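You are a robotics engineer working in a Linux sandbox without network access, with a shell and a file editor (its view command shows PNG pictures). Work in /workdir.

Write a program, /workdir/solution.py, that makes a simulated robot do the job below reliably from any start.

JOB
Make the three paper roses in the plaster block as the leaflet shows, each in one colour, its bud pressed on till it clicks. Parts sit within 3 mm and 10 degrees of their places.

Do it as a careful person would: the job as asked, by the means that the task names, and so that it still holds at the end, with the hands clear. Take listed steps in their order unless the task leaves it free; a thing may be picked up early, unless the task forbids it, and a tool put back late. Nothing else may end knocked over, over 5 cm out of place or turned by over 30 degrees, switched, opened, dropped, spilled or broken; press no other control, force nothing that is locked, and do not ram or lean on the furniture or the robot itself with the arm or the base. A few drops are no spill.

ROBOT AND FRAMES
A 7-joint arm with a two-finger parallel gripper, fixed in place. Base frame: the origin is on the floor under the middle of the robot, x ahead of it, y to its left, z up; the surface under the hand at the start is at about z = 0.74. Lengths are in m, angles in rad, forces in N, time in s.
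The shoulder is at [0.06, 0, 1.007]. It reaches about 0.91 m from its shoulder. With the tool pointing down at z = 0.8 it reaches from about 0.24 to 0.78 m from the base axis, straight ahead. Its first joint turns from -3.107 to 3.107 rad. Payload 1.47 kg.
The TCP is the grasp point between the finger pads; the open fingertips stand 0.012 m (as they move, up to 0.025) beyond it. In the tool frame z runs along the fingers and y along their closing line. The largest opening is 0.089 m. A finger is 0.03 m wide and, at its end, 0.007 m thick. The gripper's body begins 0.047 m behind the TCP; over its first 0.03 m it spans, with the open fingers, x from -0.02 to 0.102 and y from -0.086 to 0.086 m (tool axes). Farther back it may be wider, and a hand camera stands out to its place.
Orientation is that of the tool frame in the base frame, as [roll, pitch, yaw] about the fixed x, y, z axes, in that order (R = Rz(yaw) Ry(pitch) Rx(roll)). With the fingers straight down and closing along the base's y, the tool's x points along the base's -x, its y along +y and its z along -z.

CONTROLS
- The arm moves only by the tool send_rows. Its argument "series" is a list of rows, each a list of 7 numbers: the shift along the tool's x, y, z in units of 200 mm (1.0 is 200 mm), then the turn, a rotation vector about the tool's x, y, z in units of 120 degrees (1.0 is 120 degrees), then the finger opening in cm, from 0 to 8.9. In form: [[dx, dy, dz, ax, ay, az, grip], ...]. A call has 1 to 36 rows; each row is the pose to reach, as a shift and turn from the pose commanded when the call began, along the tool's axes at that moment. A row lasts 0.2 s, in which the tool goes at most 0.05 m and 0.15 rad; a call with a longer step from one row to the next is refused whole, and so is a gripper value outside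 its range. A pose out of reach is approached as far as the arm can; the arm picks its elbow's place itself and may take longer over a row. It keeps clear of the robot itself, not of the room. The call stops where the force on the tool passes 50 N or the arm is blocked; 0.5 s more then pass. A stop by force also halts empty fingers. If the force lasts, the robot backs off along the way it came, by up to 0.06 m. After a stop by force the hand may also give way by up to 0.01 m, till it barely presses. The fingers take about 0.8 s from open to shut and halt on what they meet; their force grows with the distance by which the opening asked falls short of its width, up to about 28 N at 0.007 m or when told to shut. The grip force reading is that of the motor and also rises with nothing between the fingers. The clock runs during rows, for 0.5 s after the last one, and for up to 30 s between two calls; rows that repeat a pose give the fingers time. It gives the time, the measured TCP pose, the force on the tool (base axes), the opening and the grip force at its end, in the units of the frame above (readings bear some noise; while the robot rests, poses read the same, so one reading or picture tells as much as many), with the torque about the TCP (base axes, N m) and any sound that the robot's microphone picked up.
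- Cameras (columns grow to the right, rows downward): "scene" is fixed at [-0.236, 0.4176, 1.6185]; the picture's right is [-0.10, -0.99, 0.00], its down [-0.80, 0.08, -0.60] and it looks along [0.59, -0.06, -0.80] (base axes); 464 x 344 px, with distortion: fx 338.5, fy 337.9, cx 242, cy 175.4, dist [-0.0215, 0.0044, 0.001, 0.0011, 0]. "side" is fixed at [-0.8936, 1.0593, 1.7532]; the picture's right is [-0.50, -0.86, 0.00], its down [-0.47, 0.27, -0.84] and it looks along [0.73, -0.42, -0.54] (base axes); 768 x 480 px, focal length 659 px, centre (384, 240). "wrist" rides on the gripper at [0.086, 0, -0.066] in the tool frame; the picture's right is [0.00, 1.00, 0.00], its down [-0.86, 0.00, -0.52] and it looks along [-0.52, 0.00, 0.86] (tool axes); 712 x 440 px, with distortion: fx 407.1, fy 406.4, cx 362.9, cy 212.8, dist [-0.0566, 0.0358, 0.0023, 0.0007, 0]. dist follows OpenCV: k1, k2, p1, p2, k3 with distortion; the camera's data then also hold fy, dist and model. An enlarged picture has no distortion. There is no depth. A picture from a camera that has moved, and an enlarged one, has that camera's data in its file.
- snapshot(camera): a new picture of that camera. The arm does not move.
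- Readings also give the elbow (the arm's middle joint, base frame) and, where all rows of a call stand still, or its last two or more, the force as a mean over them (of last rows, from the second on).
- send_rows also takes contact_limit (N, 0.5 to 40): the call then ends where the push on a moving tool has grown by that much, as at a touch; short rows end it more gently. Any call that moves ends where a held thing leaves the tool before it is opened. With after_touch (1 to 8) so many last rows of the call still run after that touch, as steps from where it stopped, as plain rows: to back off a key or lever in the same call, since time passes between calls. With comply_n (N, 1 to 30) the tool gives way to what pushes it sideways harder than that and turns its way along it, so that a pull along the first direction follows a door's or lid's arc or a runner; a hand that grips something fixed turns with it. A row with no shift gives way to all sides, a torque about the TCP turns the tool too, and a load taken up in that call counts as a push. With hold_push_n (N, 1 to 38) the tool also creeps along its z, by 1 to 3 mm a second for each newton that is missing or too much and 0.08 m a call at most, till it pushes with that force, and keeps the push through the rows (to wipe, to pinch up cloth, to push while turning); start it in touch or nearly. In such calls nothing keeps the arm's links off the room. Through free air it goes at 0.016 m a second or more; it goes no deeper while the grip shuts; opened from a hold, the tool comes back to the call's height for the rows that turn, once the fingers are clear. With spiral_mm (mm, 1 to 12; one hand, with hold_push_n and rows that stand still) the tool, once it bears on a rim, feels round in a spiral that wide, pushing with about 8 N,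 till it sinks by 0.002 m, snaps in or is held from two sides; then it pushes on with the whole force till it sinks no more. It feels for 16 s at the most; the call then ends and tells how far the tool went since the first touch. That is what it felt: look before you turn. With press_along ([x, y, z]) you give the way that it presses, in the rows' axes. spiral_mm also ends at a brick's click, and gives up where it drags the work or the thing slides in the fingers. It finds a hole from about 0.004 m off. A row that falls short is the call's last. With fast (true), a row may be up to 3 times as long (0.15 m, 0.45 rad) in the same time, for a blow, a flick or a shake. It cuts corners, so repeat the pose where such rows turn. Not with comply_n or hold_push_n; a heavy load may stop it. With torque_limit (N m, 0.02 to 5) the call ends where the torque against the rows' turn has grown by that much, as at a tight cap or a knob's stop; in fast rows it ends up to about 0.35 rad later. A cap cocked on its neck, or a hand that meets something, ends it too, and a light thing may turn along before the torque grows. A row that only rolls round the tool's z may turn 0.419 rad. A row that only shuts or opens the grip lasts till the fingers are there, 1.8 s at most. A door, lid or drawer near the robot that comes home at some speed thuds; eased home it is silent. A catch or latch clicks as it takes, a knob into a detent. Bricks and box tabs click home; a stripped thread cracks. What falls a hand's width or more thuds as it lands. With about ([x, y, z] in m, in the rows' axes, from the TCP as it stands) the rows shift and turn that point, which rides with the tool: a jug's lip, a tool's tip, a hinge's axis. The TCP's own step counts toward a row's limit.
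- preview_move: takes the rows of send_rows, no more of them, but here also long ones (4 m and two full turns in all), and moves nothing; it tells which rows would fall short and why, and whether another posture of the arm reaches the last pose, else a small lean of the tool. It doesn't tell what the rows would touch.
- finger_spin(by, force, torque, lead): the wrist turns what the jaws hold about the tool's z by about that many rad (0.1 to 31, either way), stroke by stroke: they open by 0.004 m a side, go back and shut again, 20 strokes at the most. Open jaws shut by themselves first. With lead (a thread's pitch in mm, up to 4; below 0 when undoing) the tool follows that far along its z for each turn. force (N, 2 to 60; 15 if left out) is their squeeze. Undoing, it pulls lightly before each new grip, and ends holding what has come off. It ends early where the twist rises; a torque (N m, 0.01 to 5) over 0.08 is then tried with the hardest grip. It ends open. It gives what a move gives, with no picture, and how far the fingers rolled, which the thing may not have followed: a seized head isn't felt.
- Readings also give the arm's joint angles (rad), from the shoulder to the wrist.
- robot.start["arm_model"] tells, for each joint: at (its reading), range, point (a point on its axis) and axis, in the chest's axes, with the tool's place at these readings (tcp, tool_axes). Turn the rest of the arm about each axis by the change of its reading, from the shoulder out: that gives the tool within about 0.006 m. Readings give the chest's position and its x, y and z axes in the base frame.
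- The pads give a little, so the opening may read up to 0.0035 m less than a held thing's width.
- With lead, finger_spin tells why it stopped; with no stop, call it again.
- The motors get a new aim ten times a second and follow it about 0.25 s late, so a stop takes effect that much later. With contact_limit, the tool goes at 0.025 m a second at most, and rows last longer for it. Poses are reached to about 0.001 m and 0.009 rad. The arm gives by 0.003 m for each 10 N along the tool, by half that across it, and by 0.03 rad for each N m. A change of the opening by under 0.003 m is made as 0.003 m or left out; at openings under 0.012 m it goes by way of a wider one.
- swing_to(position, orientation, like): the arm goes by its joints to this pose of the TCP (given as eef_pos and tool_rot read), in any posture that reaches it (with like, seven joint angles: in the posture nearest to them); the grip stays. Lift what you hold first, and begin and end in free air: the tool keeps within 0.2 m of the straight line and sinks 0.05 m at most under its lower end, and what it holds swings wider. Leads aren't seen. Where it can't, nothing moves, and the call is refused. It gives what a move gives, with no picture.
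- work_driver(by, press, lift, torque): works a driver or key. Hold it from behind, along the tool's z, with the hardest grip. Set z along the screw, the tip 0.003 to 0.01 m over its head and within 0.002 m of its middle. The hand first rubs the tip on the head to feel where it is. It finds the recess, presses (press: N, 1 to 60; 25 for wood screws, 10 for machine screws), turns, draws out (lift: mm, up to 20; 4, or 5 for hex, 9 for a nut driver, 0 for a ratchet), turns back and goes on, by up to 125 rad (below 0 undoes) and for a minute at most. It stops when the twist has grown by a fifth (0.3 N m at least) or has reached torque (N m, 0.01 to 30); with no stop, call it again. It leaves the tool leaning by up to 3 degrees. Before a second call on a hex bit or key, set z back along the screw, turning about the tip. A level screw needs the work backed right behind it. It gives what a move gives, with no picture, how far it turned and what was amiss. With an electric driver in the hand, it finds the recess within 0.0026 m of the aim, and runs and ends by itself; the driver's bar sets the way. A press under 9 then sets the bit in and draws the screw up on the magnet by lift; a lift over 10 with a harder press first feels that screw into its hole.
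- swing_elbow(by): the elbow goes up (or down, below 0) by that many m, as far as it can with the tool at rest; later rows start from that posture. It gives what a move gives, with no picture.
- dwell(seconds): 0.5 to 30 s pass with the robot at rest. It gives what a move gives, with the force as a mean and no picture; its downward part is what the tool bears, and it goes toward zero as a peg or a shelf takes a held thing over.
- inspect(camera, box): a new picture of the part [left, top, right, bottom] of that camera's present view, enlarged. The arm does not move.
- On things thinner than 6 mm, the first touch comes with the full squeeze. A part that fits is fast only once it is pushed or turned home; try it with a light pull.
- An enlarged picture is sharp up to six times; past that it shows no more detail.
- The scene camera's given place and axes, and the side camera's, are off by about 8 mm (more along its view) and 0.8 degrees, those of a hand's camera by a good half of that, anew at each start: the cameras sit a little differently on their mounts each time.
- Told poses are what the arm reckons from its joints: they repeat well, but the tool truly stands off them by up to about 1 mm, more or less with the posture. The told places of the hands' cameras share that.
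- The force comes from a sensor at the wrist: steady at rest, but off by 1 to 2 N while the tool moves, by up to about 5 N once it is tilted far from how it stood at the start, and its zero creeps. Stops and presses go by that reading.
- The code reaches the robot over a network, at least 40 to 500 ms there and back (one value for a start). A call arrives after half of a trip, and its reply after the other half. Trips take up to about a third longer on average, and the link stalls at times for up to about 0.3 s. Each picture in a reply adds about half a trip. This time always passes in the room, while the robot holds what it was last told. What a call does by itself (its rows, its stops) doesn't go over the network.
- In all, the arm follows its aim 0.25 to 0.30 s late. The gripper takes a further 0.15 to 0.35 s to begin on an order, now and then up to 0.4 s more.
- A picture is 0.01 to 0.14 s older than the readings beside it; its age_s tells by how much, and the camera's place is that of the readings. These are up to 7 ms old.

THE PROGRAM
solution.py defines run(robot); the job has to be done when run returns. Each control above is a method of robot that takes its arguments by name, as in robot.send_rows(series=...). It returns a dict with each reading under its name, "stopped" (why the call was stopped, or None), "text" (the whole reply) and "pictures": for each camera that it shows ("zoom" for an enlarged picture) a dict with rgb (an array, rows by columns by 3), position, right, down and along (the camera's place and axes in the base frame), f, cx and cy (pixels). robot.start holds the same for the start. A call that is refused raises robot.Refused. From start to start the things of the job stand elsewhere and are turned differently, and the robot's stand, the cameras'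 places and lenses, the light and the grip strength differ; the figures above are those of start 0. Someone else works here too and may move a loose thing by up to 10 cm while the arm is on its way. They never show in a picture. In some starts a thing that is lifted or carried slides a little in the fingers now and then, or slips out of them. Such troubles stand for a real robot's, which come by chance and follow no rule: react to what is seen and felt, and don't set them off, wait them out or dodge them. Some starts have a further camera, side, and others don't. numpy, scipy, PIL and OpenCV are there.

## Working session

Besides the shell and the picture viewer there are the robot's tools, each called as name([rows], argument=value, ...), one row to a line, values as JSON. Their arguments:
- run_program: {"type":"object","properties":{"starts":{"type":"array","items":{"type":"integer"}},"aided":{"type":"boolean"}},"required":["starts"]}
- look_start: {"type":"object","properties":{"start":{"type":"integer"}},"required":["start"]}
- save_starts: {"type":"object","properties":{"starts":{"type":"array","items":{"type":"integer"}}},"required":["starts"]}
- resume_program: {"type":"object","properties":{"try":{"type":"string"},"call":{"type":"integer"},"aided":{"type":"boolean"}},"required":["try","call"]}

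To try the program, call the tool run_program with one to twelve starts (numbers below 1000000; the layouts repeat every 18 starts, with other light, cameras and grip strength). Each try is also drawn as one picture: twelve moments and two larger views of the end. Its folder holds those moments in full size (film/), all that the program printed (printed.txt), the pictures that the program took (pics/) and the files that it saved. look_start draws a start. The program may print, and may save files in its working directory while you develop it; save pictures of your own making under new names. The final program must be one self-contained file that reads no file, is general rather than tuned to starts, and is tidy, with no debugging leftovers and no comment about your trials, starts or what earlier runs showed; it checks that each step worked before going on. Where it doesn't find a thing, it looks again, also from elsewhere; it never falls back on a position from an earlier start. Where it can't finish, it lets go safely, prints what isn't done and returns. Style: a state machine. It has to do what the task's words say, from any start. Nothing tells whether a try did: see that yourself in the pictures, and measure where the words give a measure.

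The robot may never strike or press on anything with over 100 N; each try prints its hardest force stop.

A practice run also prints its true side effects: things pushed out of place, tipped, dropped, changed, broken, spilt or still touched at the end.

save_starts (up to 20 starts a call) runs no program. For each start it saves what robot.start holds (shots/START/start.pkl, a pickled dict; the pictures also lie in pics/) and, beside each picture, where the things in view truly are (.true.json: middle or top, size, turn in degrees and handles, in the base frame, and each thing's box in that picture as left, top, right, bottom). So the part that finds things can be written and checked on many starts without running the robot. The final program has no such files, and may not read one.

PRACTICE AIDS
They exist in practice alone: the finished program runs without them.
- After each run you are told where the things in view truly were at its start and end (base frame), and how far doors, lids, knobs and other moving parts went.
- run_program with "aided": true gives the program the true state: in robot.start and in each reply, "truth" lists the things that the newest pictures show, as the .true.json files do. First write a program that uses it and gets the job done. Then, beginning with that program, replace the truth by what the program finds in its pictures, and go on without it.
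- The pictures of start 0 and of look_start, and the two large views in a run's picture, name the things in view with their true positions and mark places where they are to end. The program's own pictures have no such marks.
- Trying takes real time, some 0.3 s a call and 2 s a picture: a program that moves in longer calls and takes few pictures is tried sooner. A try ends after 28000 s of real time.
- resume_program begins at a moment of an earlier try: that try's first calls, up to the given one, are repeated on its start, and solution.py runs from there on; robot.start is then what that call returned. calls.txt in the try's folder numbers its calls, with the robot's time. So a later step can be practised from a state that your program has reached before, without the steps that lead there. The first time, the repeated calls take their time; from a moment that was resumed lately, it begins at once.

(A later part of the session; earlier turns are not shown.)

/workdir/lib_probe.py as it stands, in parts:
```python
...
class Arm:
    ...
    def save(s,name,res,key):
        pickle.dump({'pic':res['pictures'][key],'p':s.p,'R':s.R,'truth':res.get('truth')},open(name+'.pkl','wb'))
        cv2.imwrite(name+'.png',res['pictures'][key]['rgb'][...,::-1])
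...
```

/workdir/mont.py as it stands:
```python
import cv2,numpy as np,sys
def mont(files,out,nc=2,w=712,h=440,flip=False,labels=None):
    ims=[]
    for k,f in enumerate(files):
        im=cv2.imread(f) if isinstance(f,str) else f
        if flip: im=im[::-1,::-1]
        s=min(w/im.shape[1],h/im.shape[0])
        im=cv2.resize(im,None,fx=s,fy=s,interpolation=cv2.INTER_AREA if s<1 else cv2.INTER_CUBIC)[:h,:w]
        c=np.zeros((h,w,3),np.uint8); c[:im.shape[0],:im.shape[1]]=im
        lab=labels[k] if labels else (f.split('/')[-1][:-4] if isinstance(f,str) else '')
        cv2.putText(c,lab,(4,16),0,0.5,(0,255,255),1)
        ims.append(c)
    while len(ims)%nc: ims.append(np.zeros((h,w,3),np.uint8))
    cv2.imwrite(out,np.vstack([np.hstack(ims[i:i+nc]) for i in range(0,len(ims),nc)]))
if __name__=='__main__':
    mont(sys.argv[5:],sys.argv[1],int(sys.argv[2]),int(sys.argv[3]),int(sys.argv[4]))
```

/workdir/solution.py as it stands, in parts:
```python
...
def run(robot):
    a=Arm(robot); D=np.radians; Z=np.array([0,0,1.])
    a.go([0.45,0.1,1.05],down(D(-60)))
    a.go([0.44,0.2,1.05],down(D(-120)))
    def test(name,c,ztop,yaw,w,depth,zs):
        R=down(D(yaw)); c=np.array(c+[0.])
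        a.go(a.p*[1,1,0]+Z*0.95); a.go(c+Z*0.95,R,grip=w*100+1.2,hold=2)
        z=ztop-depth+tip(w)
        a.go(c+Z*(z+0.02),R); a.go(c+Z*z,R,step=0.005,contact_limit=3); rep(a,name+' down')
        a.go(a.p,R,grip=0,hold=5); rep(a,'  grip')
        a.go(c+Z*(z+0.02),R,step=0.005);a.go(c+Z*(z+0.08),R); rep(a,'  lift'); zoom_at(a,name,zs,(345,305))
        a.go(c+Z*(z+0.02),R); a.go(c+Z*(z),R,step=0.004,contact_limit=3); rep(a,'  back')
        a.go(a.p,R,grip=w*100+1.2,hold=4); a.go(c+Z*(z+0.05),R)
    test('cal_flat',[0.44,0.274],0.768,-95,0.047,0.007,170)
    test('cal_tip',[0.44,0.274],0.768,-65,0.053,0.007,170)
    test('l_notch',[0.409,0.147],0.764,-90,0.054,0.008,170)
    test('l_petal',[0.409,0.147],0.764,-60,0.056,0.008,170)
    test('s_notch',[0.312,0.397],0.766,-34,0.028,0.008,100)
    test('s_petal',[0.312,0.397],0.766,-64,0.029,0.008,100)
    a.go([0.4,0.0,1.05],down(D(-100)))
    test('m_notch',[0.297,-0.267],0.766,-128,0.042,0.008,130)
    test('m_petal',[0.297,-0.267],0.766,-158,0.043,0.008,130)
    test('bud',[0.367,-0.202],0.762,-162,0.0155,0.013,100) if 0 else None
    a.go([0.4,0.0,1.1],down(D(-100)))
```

View /workdir/v/b.png

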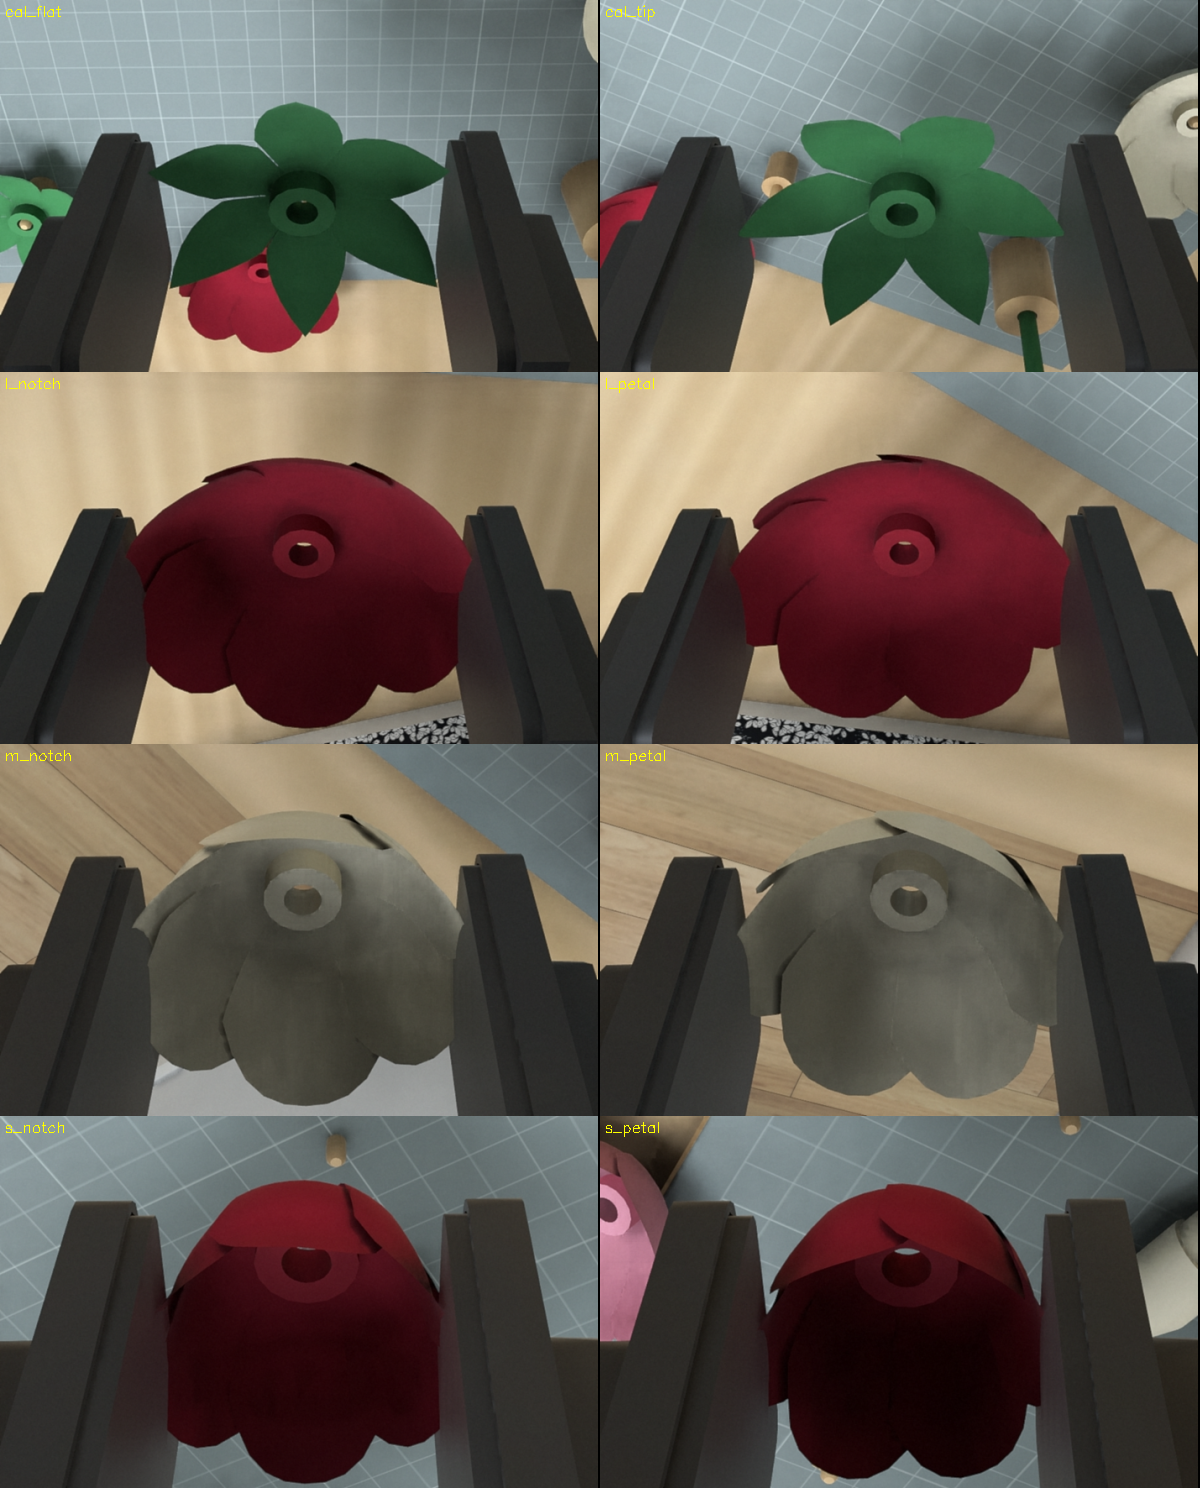

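```bash
cd /workdir
cat > shape0.py <<'EOF'
import pickle,numpy as np,cv2,sys
from scipy.optimize import least_squares
from scipy.spatial.transform import Rotation as Rot
from scipy.ndimage import map_coordinates
from mont import mont
np.set_printoptions(precision=2,suppress=True,linewidth=200)
A0=np.array([[0,1,0],[-0.856,0,-0.517],[-0.517,0,0.856]]); A0/=np.linalg.norm(A0,axis=1)[:,None]
HE=np.array([-2.173,5.558,4.809,-2.784,-1.352,4.795])
class V:
    def __init__(s,fn):
        d=pickle.load(open(fn,'rb')); pic=d['pic']; s.name=fn
        A=np.array([pic['right'],pic['down'],pic['along']]); s.Rt=Rc=A.T@A0; s.p=d['p']*1000
        s.C=s.p+Rc@(np.array([86.3,0,-65.9])+HE[:3]); s.A=A0@(Rc@Rot.from_rotvec(HE[3:]*1e-3).as_matrix()).T
        s.f,s.c=pic['f'],np.array([pic['cx'],pic['cy']]); s.rgb=pic['rgb']
        s.L=cv2.GaussianBlur(np.log(s.rgb.astype(np.float32)+12),(0,0),0.8)
    def proj(s,P):
        d=(P-s.C)@s.A.T; return s.c+s.f*d[...,:2]/d[...,2:]
    def ray(s,uv):
        d=np.r_[(np.array(uv)-s.c)/s.f,1]@s.A; return d/np.linalg.norm(d)
def search(v,uv,n,rng):
    t=np.c_[-n[:,1],n[:,0]]; s=np.arange(-rng-1,rng+1.01,0.5)
    G=uv[:,None,None]+s[None,:,None,None]*n[:,None,None]+np.array([-2,0,2])[None,None,:,None]*t[:,None,None]
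    G=G.astype(np.float32).reshape(len(uv),-1,2)
    I=cv2.remap(v.L,G[...,0],G[...,1],cv2.INTER_LINEAR,borderMode=cv2.BORDER_REPLICATE).reshape(len(uv),len(s),3,3).mean(2)
    g=np.linalg.norm(I[:,2:]-I[:,:-2],axis=2); s=s[1:-1]
    pk=(g[:,1:-1]>=g[:,2:])&(g[:,1:-1]>=g[:,:-2])
    sc=np.sqrt(g[:,1:-1])*pk*np.exp(-0.5*(s[1:-1]/rng)**2); k=sc.argmax(1)+1; i=np.arange(len(uv))
    a,b,c=g[i,k-1],g[i,k],g[i,k+1]; off=s[k]+0.25*(a-c)/np.minimum(a-2*b+c,-1e-9)
    h,w=v.L.shape[:2]
    ok=(b>0.025)&(sc.max(1)>0)&(uv[:,0]>3)&(uv[:,0]<w-4)&(uv[:,1]>3)&(uv[:,1]<h-4)
    return off,ok
def circ(r,z,n=32):
    a=np.arange(n)*2*np.pi/n; return np.c_[r*np.cos(a),r*np.sin(a),np.full(n,z)],np.c_[-np.sin(a),np.cos(a),0*a]
EOF
python3 -c "
from shape0 import *
for n in 'l_notch m_notch s_notch'.split():
    v=V(f'runs/008_start2/{n}.pkl'); im=np.clip(255*(v.rgb/255.)**0.5,0,255).astype(np.uint8); cv2.imwrite(f'v/{n}.png',im[...,::-1])
# rim outlines in top views, assuming the rim height
for n,c,z,yaw in [('cl_top',(535,266),776,-95),('cm_top',(297,-267),766,-8),('rs_top',(312,397),766,-34),('calyx_top',(440,274),768,-95)]:
    v=V(f'runs/004_start2/{n}.pkl')
    for z0 in (z-13,):
        print(n,v.proj(np.array([c[0],c[1],z0*1.])),v.f,v.C)
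"

```

```text
cl_top [284.38 236.42] 2393.5 [ 533.15  271.29 1001.69]
cm_top [292.4 224.2] 2393.5 [ 300.29 -262.27  970.05]
rs_top [290.62 228.13] 2393.5 [307.8  399.61 971.67]
calyx_top [295.85 231.7 ] 2393.5 [438.87 279.97 997.7 ]
```

```bash
cd /workdir; cat > shape1.py <<'EOF'
from shape0 import *
kind=sys.argv[1]
a4,a8='runs/004_start2/','runs/008_start2/'
Z=np.array([0,0,1.])
# (file, centre or None, yaw)
SET={'L':[(a4+'cl_top',(535,266,758),-95),(a4+'cl_side',(535,266,758),-95),(a4+'pl_side',(402,-405,746),-175),(a8+'l_notch',18-8+22.8,90),(a8+'l_petal',18-8+22.8,90)],
 'M':[(a4+'cm_top',(297,-267,746),-8),(a4+'cm_side',(297,-267,746),-8),(a8+'m_notch',20-8+24,-8),(a8+'m_petal',20-8+24,-8)],
 'S':[(a4+'rs_top',(312,397,746),-34),(a4+'rs_side',(312,397,746),-34),(a4+'cs_side',(400,-325,746),-162),(a8+'s_notch',20-8+25,-34),(a8+'s_petal',20-8+25,-34)],
 'C':[(a4+'calyx_top',(440,274,758),-95),(a4+'calyx_side',(440,274,758),-95),(a8+'cal_flat',10-7+23.3,-95),(a8+'cal_tip',10-7+22.5,-95)]}[kind]
U=np.linspace(-1,1,13)
if kind=='C':
    U=np.linspace(0,1,8)
    r0=26.6-U*14; w0=np.array([0,3,5.1,6.4,7,7.1,6.8,6]); z0=10-9*(1-(1-U)**1.8)
    S0=np.r_[r0,w0,z0]
    def rim(S):
        r,w,z=S.reshape(3,-1); w=w*(U>0); a=np.arcsin(w/r); P=np.c_[r*np.cos(a),r*np.sin(a),z]
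        return np.r_[P[:0:-1]*[1,-1,1],P]
    prof=np.array([[5.5,.5],[12,1.2],[17,3],[22,6],[26.6,10]])
else:
    R,H,rc,zc={'L':(28,18,23.3,10.5),'M':(21.5,20,18.6,11.5),'S':(14.5,20,13.3,12.5)}[kind]
    q=0.65*U**2+0.35*U**4
    S0=np.r_[R-(R-rc)*q,H-(H-zc)*q,40]
    def rim(S):
        r,z=S[:-1].reshape(2,-1); a=np.radians(S[-1])*U; return np.c_[r*np.cos(a),r*np.sin(a),z]
    t=np.linspace(0,1,12); pw={'L':2.1,'M':2.6,'S':4}[kind]; prof=np.c_[5.5+(R-5.5)*t**0.6,H*(t**0.6)**(pw*0.85)]
HUB=[5.5,2.6,5.0]
def points(S,hub):
    P=rim(S); a,b=P[:-1],P[1:]; Q=np.concatenate([a+(b-a)*f for f in (.25,.75)]); T=np.r_[b-a,b-a]
    Rs=Rot.from_euler('z',np.arange(6)*60,degrees=True).as_matrix()
    Q=np.concatenate([Q@M.T for M in Rs]); T=np.concatenate([T@M.T for M in Rs])
    h1,h2=circ(hub[0],hub[2]),circ(hub[1],hub[2],20)
    return np.r_[Q,h1[0],h2[0]],np.r_[T,h1[1],h2[1]]
def visible(v,Rm,c,P,S):
    C=(v.C-c)@Rm; d=C-P; d/=np.linalg.norm(d,axis=1)[:,None]
    X=P[:,None]+np.arange(3,60,0.7)[None,:,None]*d[:,None]
    r=np.hypot(X[...,0],X[...,1]); ph=(np.arctan2(X[...,1],X[...,0])+np.pi/6)%(np.pi/3)-np.pi/6
    Rm_=rim(S); zr=np.interp(ph,np.maximum.accumulate(np.arctan2(Rm_[:,1],Rm_[:,0])),Rm_[:,2])
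    s=r>np.interp(X[...,2],prof[:,1],prof[:,0])
    hid=((s[:,1:]!=s[:,:-1])&(X[:,1:,2]<zr[:,1:]+0.5)).any(1)
    ph=(np.arctan2(P[:,1],P[:,0]))
    return ~hid
views=[V(s[0]+'.pkl') for s in SET]; poses=[]
for v,s in zip(views,SET):
    c=np.array(s[1],float) if np.ndim(s[1]) else v.p-Z*s[1]
    poses.append(np.r_[c,0,0,np.radians(s[2])])
poses=np.array(poses); S=S0.copy(); hub=np.array(HUB)
def RM(p): return (Rot.from_rotvec([p[3],p[4],0])*Rot.from_rotvec([0,0,p[5]])).as_matrix()
pose0=poses.copy()
for it,mm in enumerate([1.5,1.5,1.2,1,1,.8,.6,.5,.4,.3,.3,.3]):
    P,T=points(S,hub); obs=[]
    for v,p in zip(views,poses):
        M=RM(p); W=P@M.T+p[:3]; uv=v.proj(W); t=v.proj(W+0.01*T@M.T)-uv; n=np.c_[t[:,1],-t[:,0]]; n/=np.linalg.norm(n,axis=1)[:,None]
        sc=v.f/np.linalg.norm(p[:3]-v.C); off,ok=search(v,uv,n,np.ceil(mm*sc)); ok&=visible(v,M,p[:3],P,S)
        obs.append((ok,uv+n*off[:,None],n,sc))
    def res(x):
        ps=x[:poses.size].reshape(-1,6); S_=x[poses.size:-3]; P,_=points(S_,x[-3:]); out=[]
        for v,p,(ok,e,n,sc) in zip(views,ps,obs): out.append(((v.proj(P@RM(p).T+p[:3])-e)*n).sum(1)[ok]/sc)
        dS=S_-S0
        out+=[dS*(0.02 if it>1 else 3),np.diff(dS[:len(U)*2].reshape(2,-1),2).ravel()*0.1,(x[-3:]-HUB)*[.05,.05,.5]]
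        for p,p0,s in zip(ps,pose0,SET):
            out.append((p-p0)*([.1,.1,.6,30,30,3] if np.ndim(s[1]) else [.02,.02,.02,1,1,.1]))
        return np.concatenate(out)
    x=least_squares(res,np.r_[poses.ravel(),S,hub],loss='cauchy',f_scale=mm/4,max_nfev=8).x
    poses=x[:poses.size].reshape(-1,6); S=x[poses.size:-3]; hub=x[-3:]
r=res(x); print('med',np.median(abs(r))); print((poses-pose0)*[1,1,1,57,57,57]); print('hub',hub); print(repr(S))
np.save(f'shape_{kind}.npy',S); np.save(f'poses_{kind}.npy',poses)
ims=[];P,T=points(S,hub)
for v,p,o in zip(views,poses,obs):
    im=np.clip(255*(v.rgb/255.)**0.6,0,255).astype(np.uint8)[...,::-1].copy()
    for q,k in zip(v.proj(P@RM(p).T+p[:3]),o[0]): cv2.circle(im,tuple(np.int32(q*8)),12,(0,255,255) if k else (255,0,0),-1,cv2.LINE_AA,3)
    ims.append(im)
mont(ims[:2]+ims[-2:],f'v/fit{kind}.png',2,600,372)
EOF
for k in L M S C; do python3 shape1.py $k; done; python3 -c "
import cv2,numpy as np
cv2.imwrite('v/a.png',np.vstack([cv2.imread(f'v/fit{k}.png') for k in 'LM']));cv2.imwrite('v/b.png',np.vstack([cv2.imread(f'v/fit{k}.png') for k in 'SC']))"
```

```text
med 0.033056250373148355
[[ 0.25  0.16  0.07 -0.04  0.03  3.6 ]
 [ 0.61  0.53 -0.01 -0.04 -0.07  3.51]
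 [ 1.09  0.33 -0.08 -0.1   0.04  3.27]
 [ 0.53 -4.15 -2.74 -2.05 -0.47  3.53]
 [ 2.96 -3.74 -3.41 -1.43 -1.68  3.07]]
hub [5.47 2.57 4.98]
array([23.73, 25.68, 26.98, 27.9 , 28.42, 28.62, 28.74, 28.73, 28.41, 27.75, 26.63, 25.17, 23.5 , 10.71, 13.6 , 15.75, 17.13, 17.8 , 18.04, 17.98, 17.7 , 16.93, 15.52, 13.33, 10.69,  9.81, 40.59])
med 0.03466258531419388
[[ 0.61 -0.07  0.01 -0.02  0.11  1.53]
 [ 0.73 -0.3   0.01 -0.1   0.09  1.5 ]
 [-1.24 -1.77 -2.95  0.62  2.05  1.74]
 [-0.41 -1.56 -1.41 -2.67 -1.11  2.25]]
hub [5.46 2.57 5.01]
array([19.02, 20.  , 20.88, 21.51, 21.85, 22.09, 22.18, 22.24, 22.18, 21.87, 21.33, 20.58, 19.36, 13.88, 16.27, 18.07, 19.25, 19.96, 20.06, 19.99, 19.87, 19.5 , 18.57, 17.07, 15.1 , 11.53, 37.12])
med 0.02111976050852457
[[ 0.21  0.54  0.01 -0.03  0.04  2.43]
 [ 0.22  0.63 -0.28  0.08 -0.05  2.46]
 [ 0.36  0.65  0.2  -0.1   0.05  2.96]
 [ 2.57 -1.13 -2.47 -0.73 -1.26  2.53]
 [ 1.99 -3.14 -2.85 -1.06 -0.39  2.48]]
hub [5.48 2.6  5.01]
array([12.86, 13.48, 14.13, 14.63, 14.93, 15.1 , 15.21, 15.25, 15.17, 14.92, 14.39, 14.  , 14.97, 15.03, 17.26, 18.79, 19.8 , 20.31, 20.47, 20.44, 20.24, 19.69, 18.71, 17.12, 14.87, 13.47, 39.28])
med 0.031120523019903847
[[ 0.46  0.21 -0.01  0.03 -0.06  1.02]
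 [-0.98  0.52  1.57  0.01 -0.03  0.29]
 [ 0.45 -1.45  0.23 -0.42 -0.04  0.21]
 [ 0.98 -0.57  0.19  0.4  -0.2   0.7 ]]
hub [5.45 2.57 4.99]
array([25.7 , 23.73, 21.75, 19.5 , 17.18, 15.76, 14.59, 13.4 , -0.51,  2.43,  4.49,  5.94,  6.81,  7.04,  7.19,  6.75,  9.37,  7.49,  5.56,  4.1 ,  3.02,  2.46,  1.96,  1.67])
```

View /workdir/v/a.png

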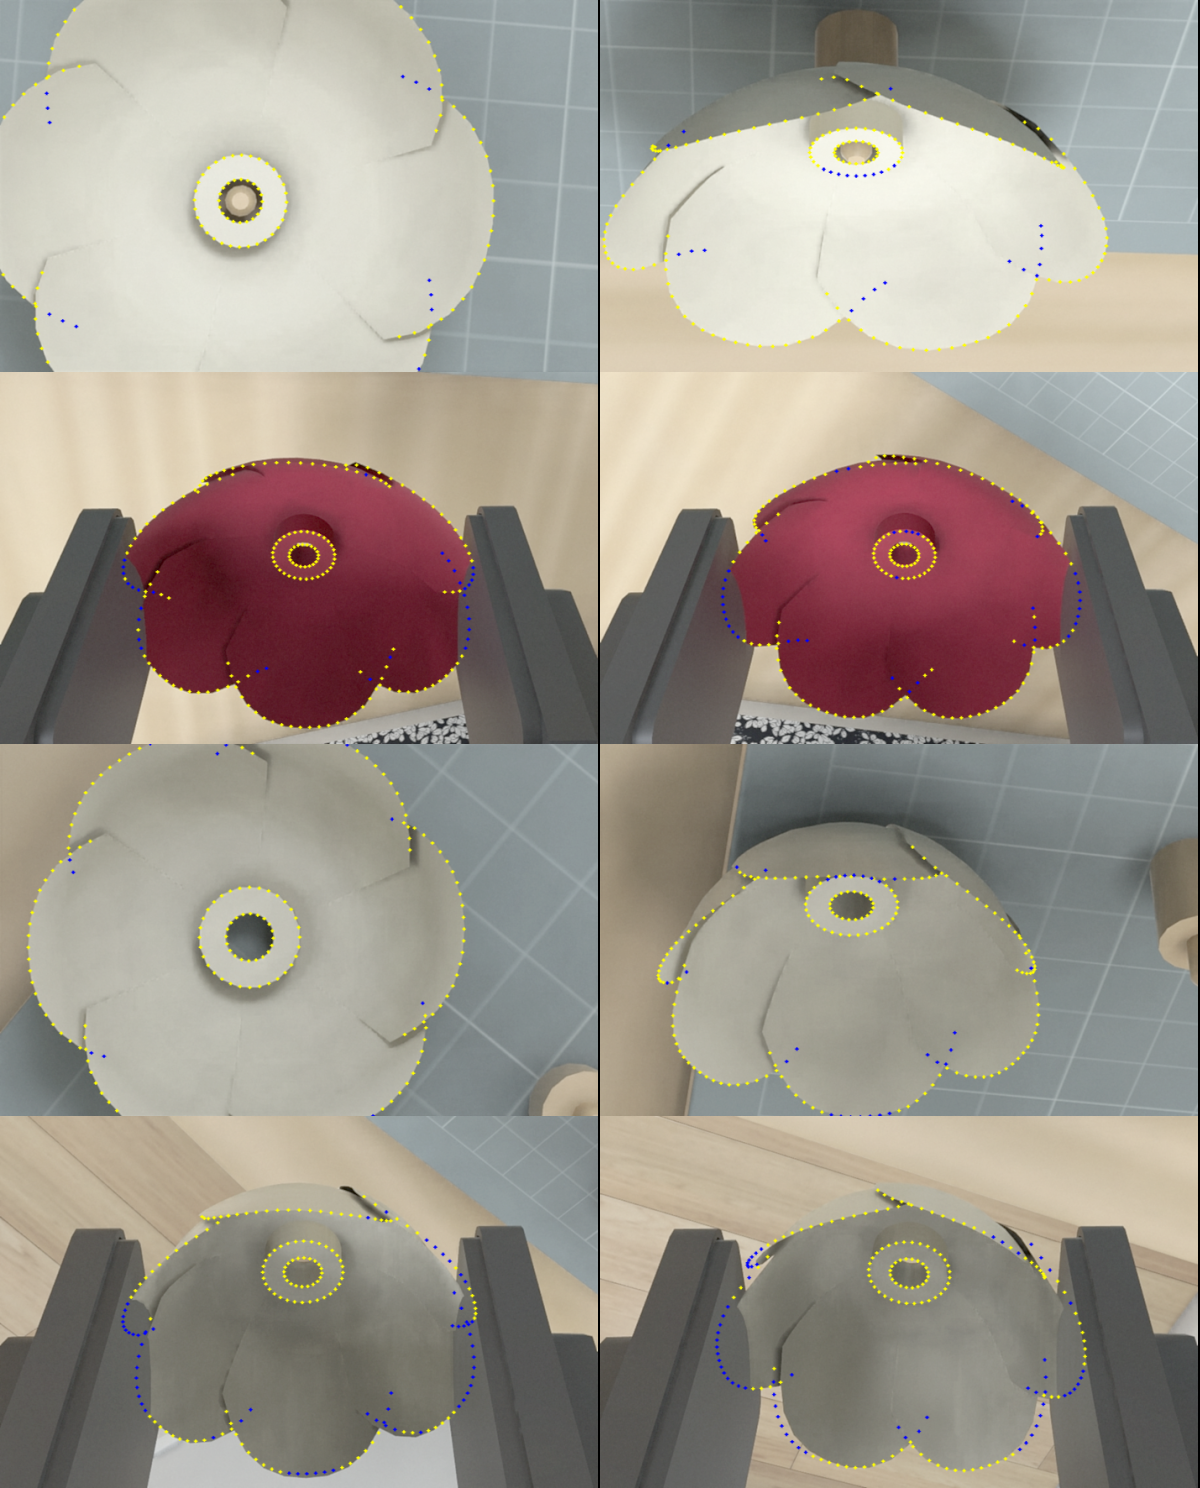

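View /workdir/v/b.png

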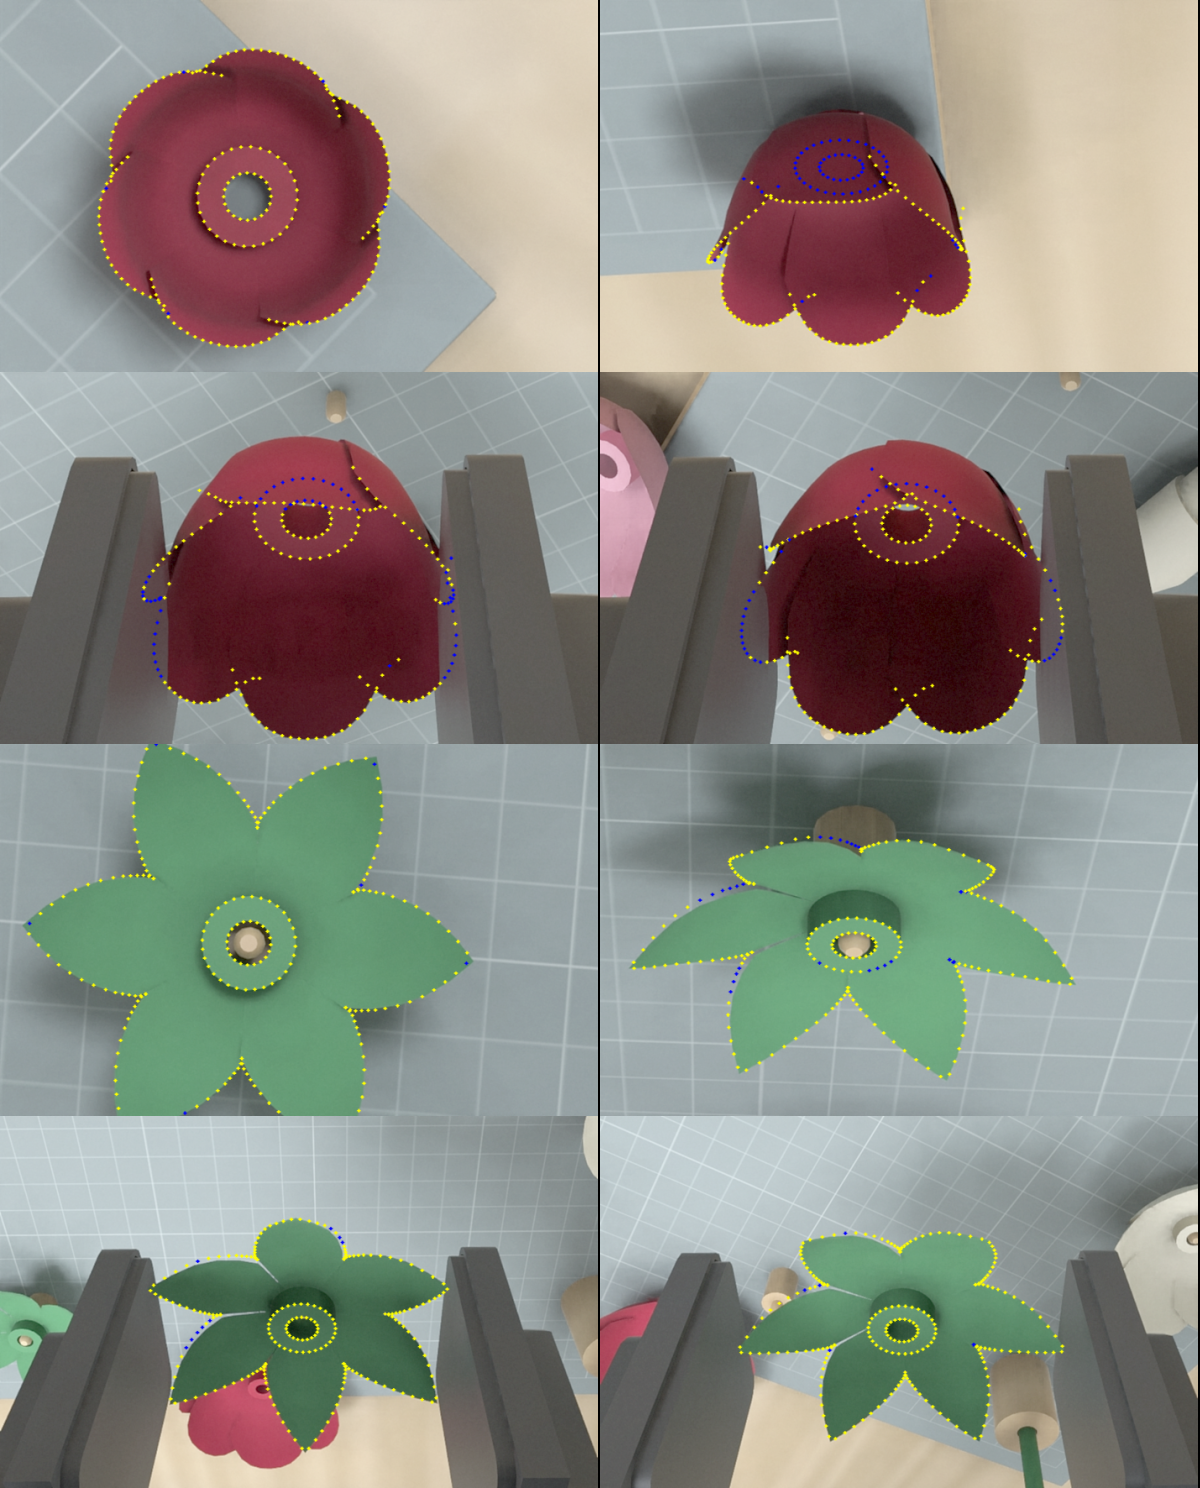

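```bash
cd /workdir; cat > shape2.py <<'EOF'
exec(open('shape1.py').read().split("views=[V")[0])
S=np.load(f'shape_{kind}.npy'); poses=np.load(f'poses_{kind}.npy'); hub=np.array([5.47,2.58,5.])
def RM(p): return (Rot.from_rotvec([p[3],p[4],0])*Rot.from_rotvec([0,0,p[5]])).as_matrix()
P,T=points(S,hub); ims=[]
for s,p in list(zip(SET,poses))[-2:]:
    v=V(s[0]+'.pkl'); x=np.r_[v.p-Z*s[1],0,0,p[5],1,1]
    def W(x,P): 
        Q=P@RM(x).T@v.Rt*[x[6],x[7],1]; return Q@v.Rt.T+x[:3]
    for mm in [2,1.5,1.2,1,1,.8,.6,.5,.4,.3,.3,.3]:
        uv=v.proj(W(x,P)); t=v.proj(W(x,P+0.01*T))-uv; n=np.c_[t[:,1],-t[:,0]]; n/=np.linalg.norm(n,axis=1)[:,None]
        sc=v.f/np.linalg.norm(x[:3]-v.C); off,ok=search(v,uv,n,np.ceil(mm*sc)); ok&=visible(v,RM(x),x[:3],P,S); e=uv+n*off[:,None]
        ok&=abs((W(x,P)-v.p)@v.Rt[:,1])<{'L':24,'M':18,'S':13,'C':30}[kind]
        r=least_squares(lambda x:np.r_[((v.proj(W(x,P))-e)*n).sum(1)[ok]/sc,(x[6:]-1)*(1 if mm<1.3 else 30)],x,loss='cauchy',f_scale=mm/4,max_nfev=8); x=r.x
    print(s[0],(x[:3]-v.p)@v.Rt,s[1],np.degrees(x[3:6]),x[6:]*100,np.median(abs(r.fun)))
    im=np.clip(255*(v.rgb/255.)**0.6,0,255).astype(np.uint8)[...,::-1].copy()
    for q,k in zip(v.proj(W(x,P)),ok): cv2.circle(im,tuple(np.int32(q*8)),12,(0,255,255) if k else (255,0,0),-1,cv2.LINE_AA,3)
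    ims.append(im)
mont(ims,f'v/fit{kind}.png',2,600,372)
EOF
for k in L M S C; do python3 shape2.py $k; done; python3 -c "
import cv2,numpy as np
cv2.imwrite('v/a.png',np.vstack([cv2.imread(f'v/fit{k}.png') for k in 'LM']))"
```

```text
runs/008_start2/l_notch [-1.89  0.66 33.51] 32.8 [-0.52 -0.26 93.27] [100.35  97.19] 0.03881437072249523
runs/008_start2/l_petal [-1.4   0.79 33.32] 32.8 [ 0.32 -0.35 93.  ] [100.34  96.28] 0.03600610469286211
runs/008_start2/m_notch [-1.03  0.15 37.64] 36 [ 0.95  0.62 -6.09] [101.84  95.79] 0.0302431426454111
runs/008_start2/m_petal [-2.02  1.31 38.56] 36 [-2.27 -2.37 -5.42] [104.38  96.17] 0.04048415553196445
runs/008_start2/s_notch [-3.25  0.46 40.04] 37 [ -0.53  -0.89 -31.51] [101.53 100.6 ] 0.023697249808226198
runs/008_start2/s_petal [-4.96  0.37 41.27] 37 [ -0.05   0.1  -31.6 ] [103.91 101.57] 0.028035279495999987
runs/008_start2/cal_flat [-2.13  0.61 26.86] 26.3 [  0.34  -0.07 -94.82] [102.24 100.87] 0.03239807423260661
runs/008_start2/cal_tip [-0.78  0.7  25.2 ] 25.5 [  0.63  -0.07 -94.31] [100.31  99.8 ] 0.035342816534702434
```

View /workdir/v/a.png

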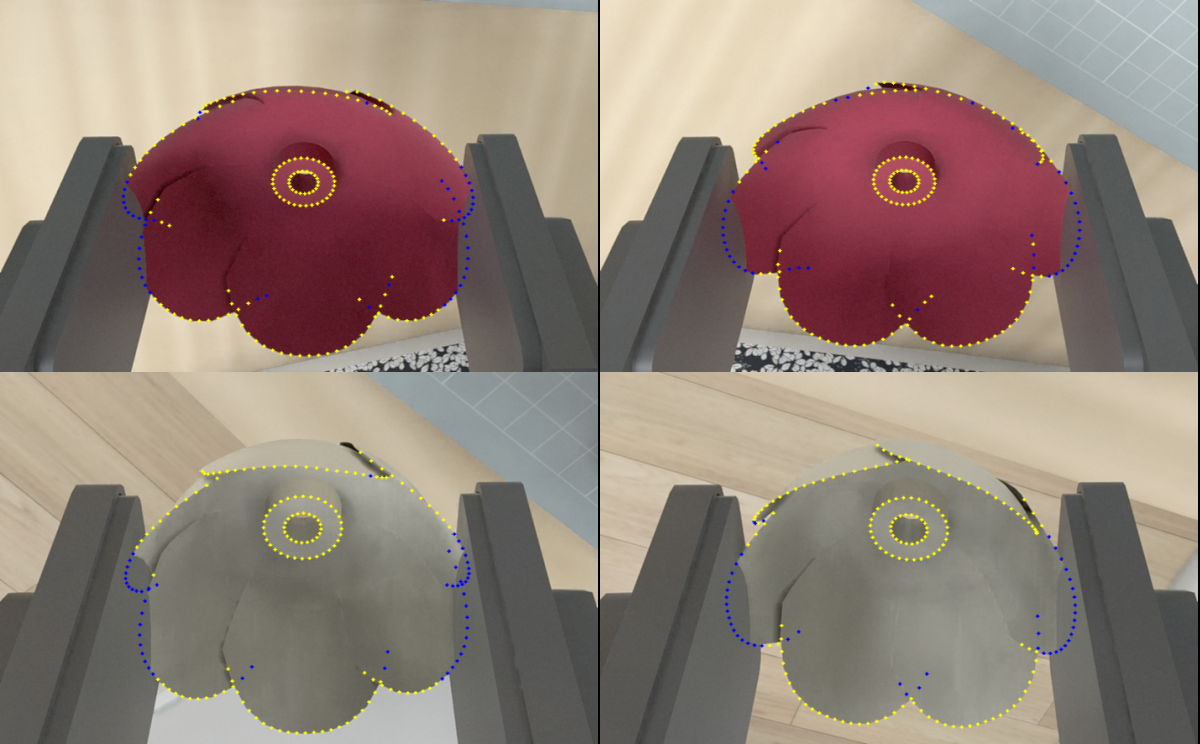

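```bash
cd /workdir
cat > shape3.py <<'EOF'
from shape0 import *
def onplane(v,uv,P0,n):
    d=v.ray(uv); return v.C+d*((P0-v.C)@n)/(d@n)
# stem silhouettes: width against height
for fn,P0 in [('runs/004_start2/stem_side.pkl',(528.3,176.2,0)),('runs/004_start2/stem_foot.pkl',(528.3,176.2,0))]:
    v=V(fn); P0=np.array(P0,float); n=(v.C-P0)*[1,1,0]; n/=np.linalg.norm(n); s=np.cross([0,0,1],n)
    zz=np.arange(890,740,-0.1); ss=np.arange(-35,35,0.1)
    if 'foot' in fn: zz=np.arange(875,835,-0.05); ss=np.arange(-10,10,0.05)
    G=P0+zz[:,None,None]*[0,0,1]+ss[None,:,None]*s
    uv=v.proj(G).astype(np.float32); im=cv2.remap(v.rgb,uv[...,0],uv[...,1],cv2.INTER_CUBIC)[...,::-1].copy()
    for z in range(745,890,5):
        y=int((zz[0]-z)/(zz[0]-zz[1])); cv2.line(im,(0,y),(30,y),(0,0,255),1); cv2.putText(im,str(z),(32,y+4),0,.45,(0,0,255),1)
    for x in range(-30,31,5):
        u=int((x-ss[0])/(ss[1]-ss[0])); cv2.line(im,(u,0),(u,15),(0,0,255),1)
    cv2.imwrite('v/st_'+fn[-8:-4]+'.png',im); print(np.degrees(np.arctan2(v.C[2]-850,np.linalg.norm((v.C-P0)[:2]))))
v=V('runs/004_start2/bud_top.pkl'); h,w=v.rgb.shape[:2]
F=lambda x,y:(w-1-(x-712)*w/707,h-1-y*h/440)
pts={'bot1':(1087,187),'bot2':(1059,305),'sh1':(1018,142),'sh2':(977,311),'top1':(878,106),'top2':(833,274),'flap':(815,94),'in':(778,246),'tip':(760,170),'tip2':(766,210)}
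Q={k:onplane(v,F(*p),np.array([0,0,753.7]),np.array([0,0,1.])) for k,p in pts.items()}
o=(Q['bot1']+Q['bot2'])/2; a=(Q['top1']+Q['top2'])/2-o; a/=np.linalg.norm(a); b=np.cross([0,0,1],a); print(o,a)
for k,q in Q.items(): print(k,np.array([(q-o)@a,(q-o)@b]))
a_=cv2.imread('v/st_side.png'); b_=cv2.imread('v/st_foot.png'); c=np.zeros((1500,1100,3),np.uint8); c[:,:700]=a_; c[:800,700:]=b_
v=V('runs/006_start2/s3z.pkl'); c[850:1290,700:1100]=v.rgb[:440,230:630,::-1]
cv2.imwrite('v/a.png',c)
EOF
python3 shape3.py
```

```text
22.31123243351501
22.306638968978543
[382.72 339.61 753.7 ] [0.25 0.97 0.  ]
bot1 [ 0.1  -5.43]
bot2 [-0.1   5.43]
sh1 [ 7.09 -7.79]
sh2 [6.88 7.78]
top1 [20.04 -7.79]
top2 [20.2   7.79]
flap [25.78 -7.42]
in [25.6   6.59]
tip [28.86  0.4 ]
tip2 [27.45  3.73]
```

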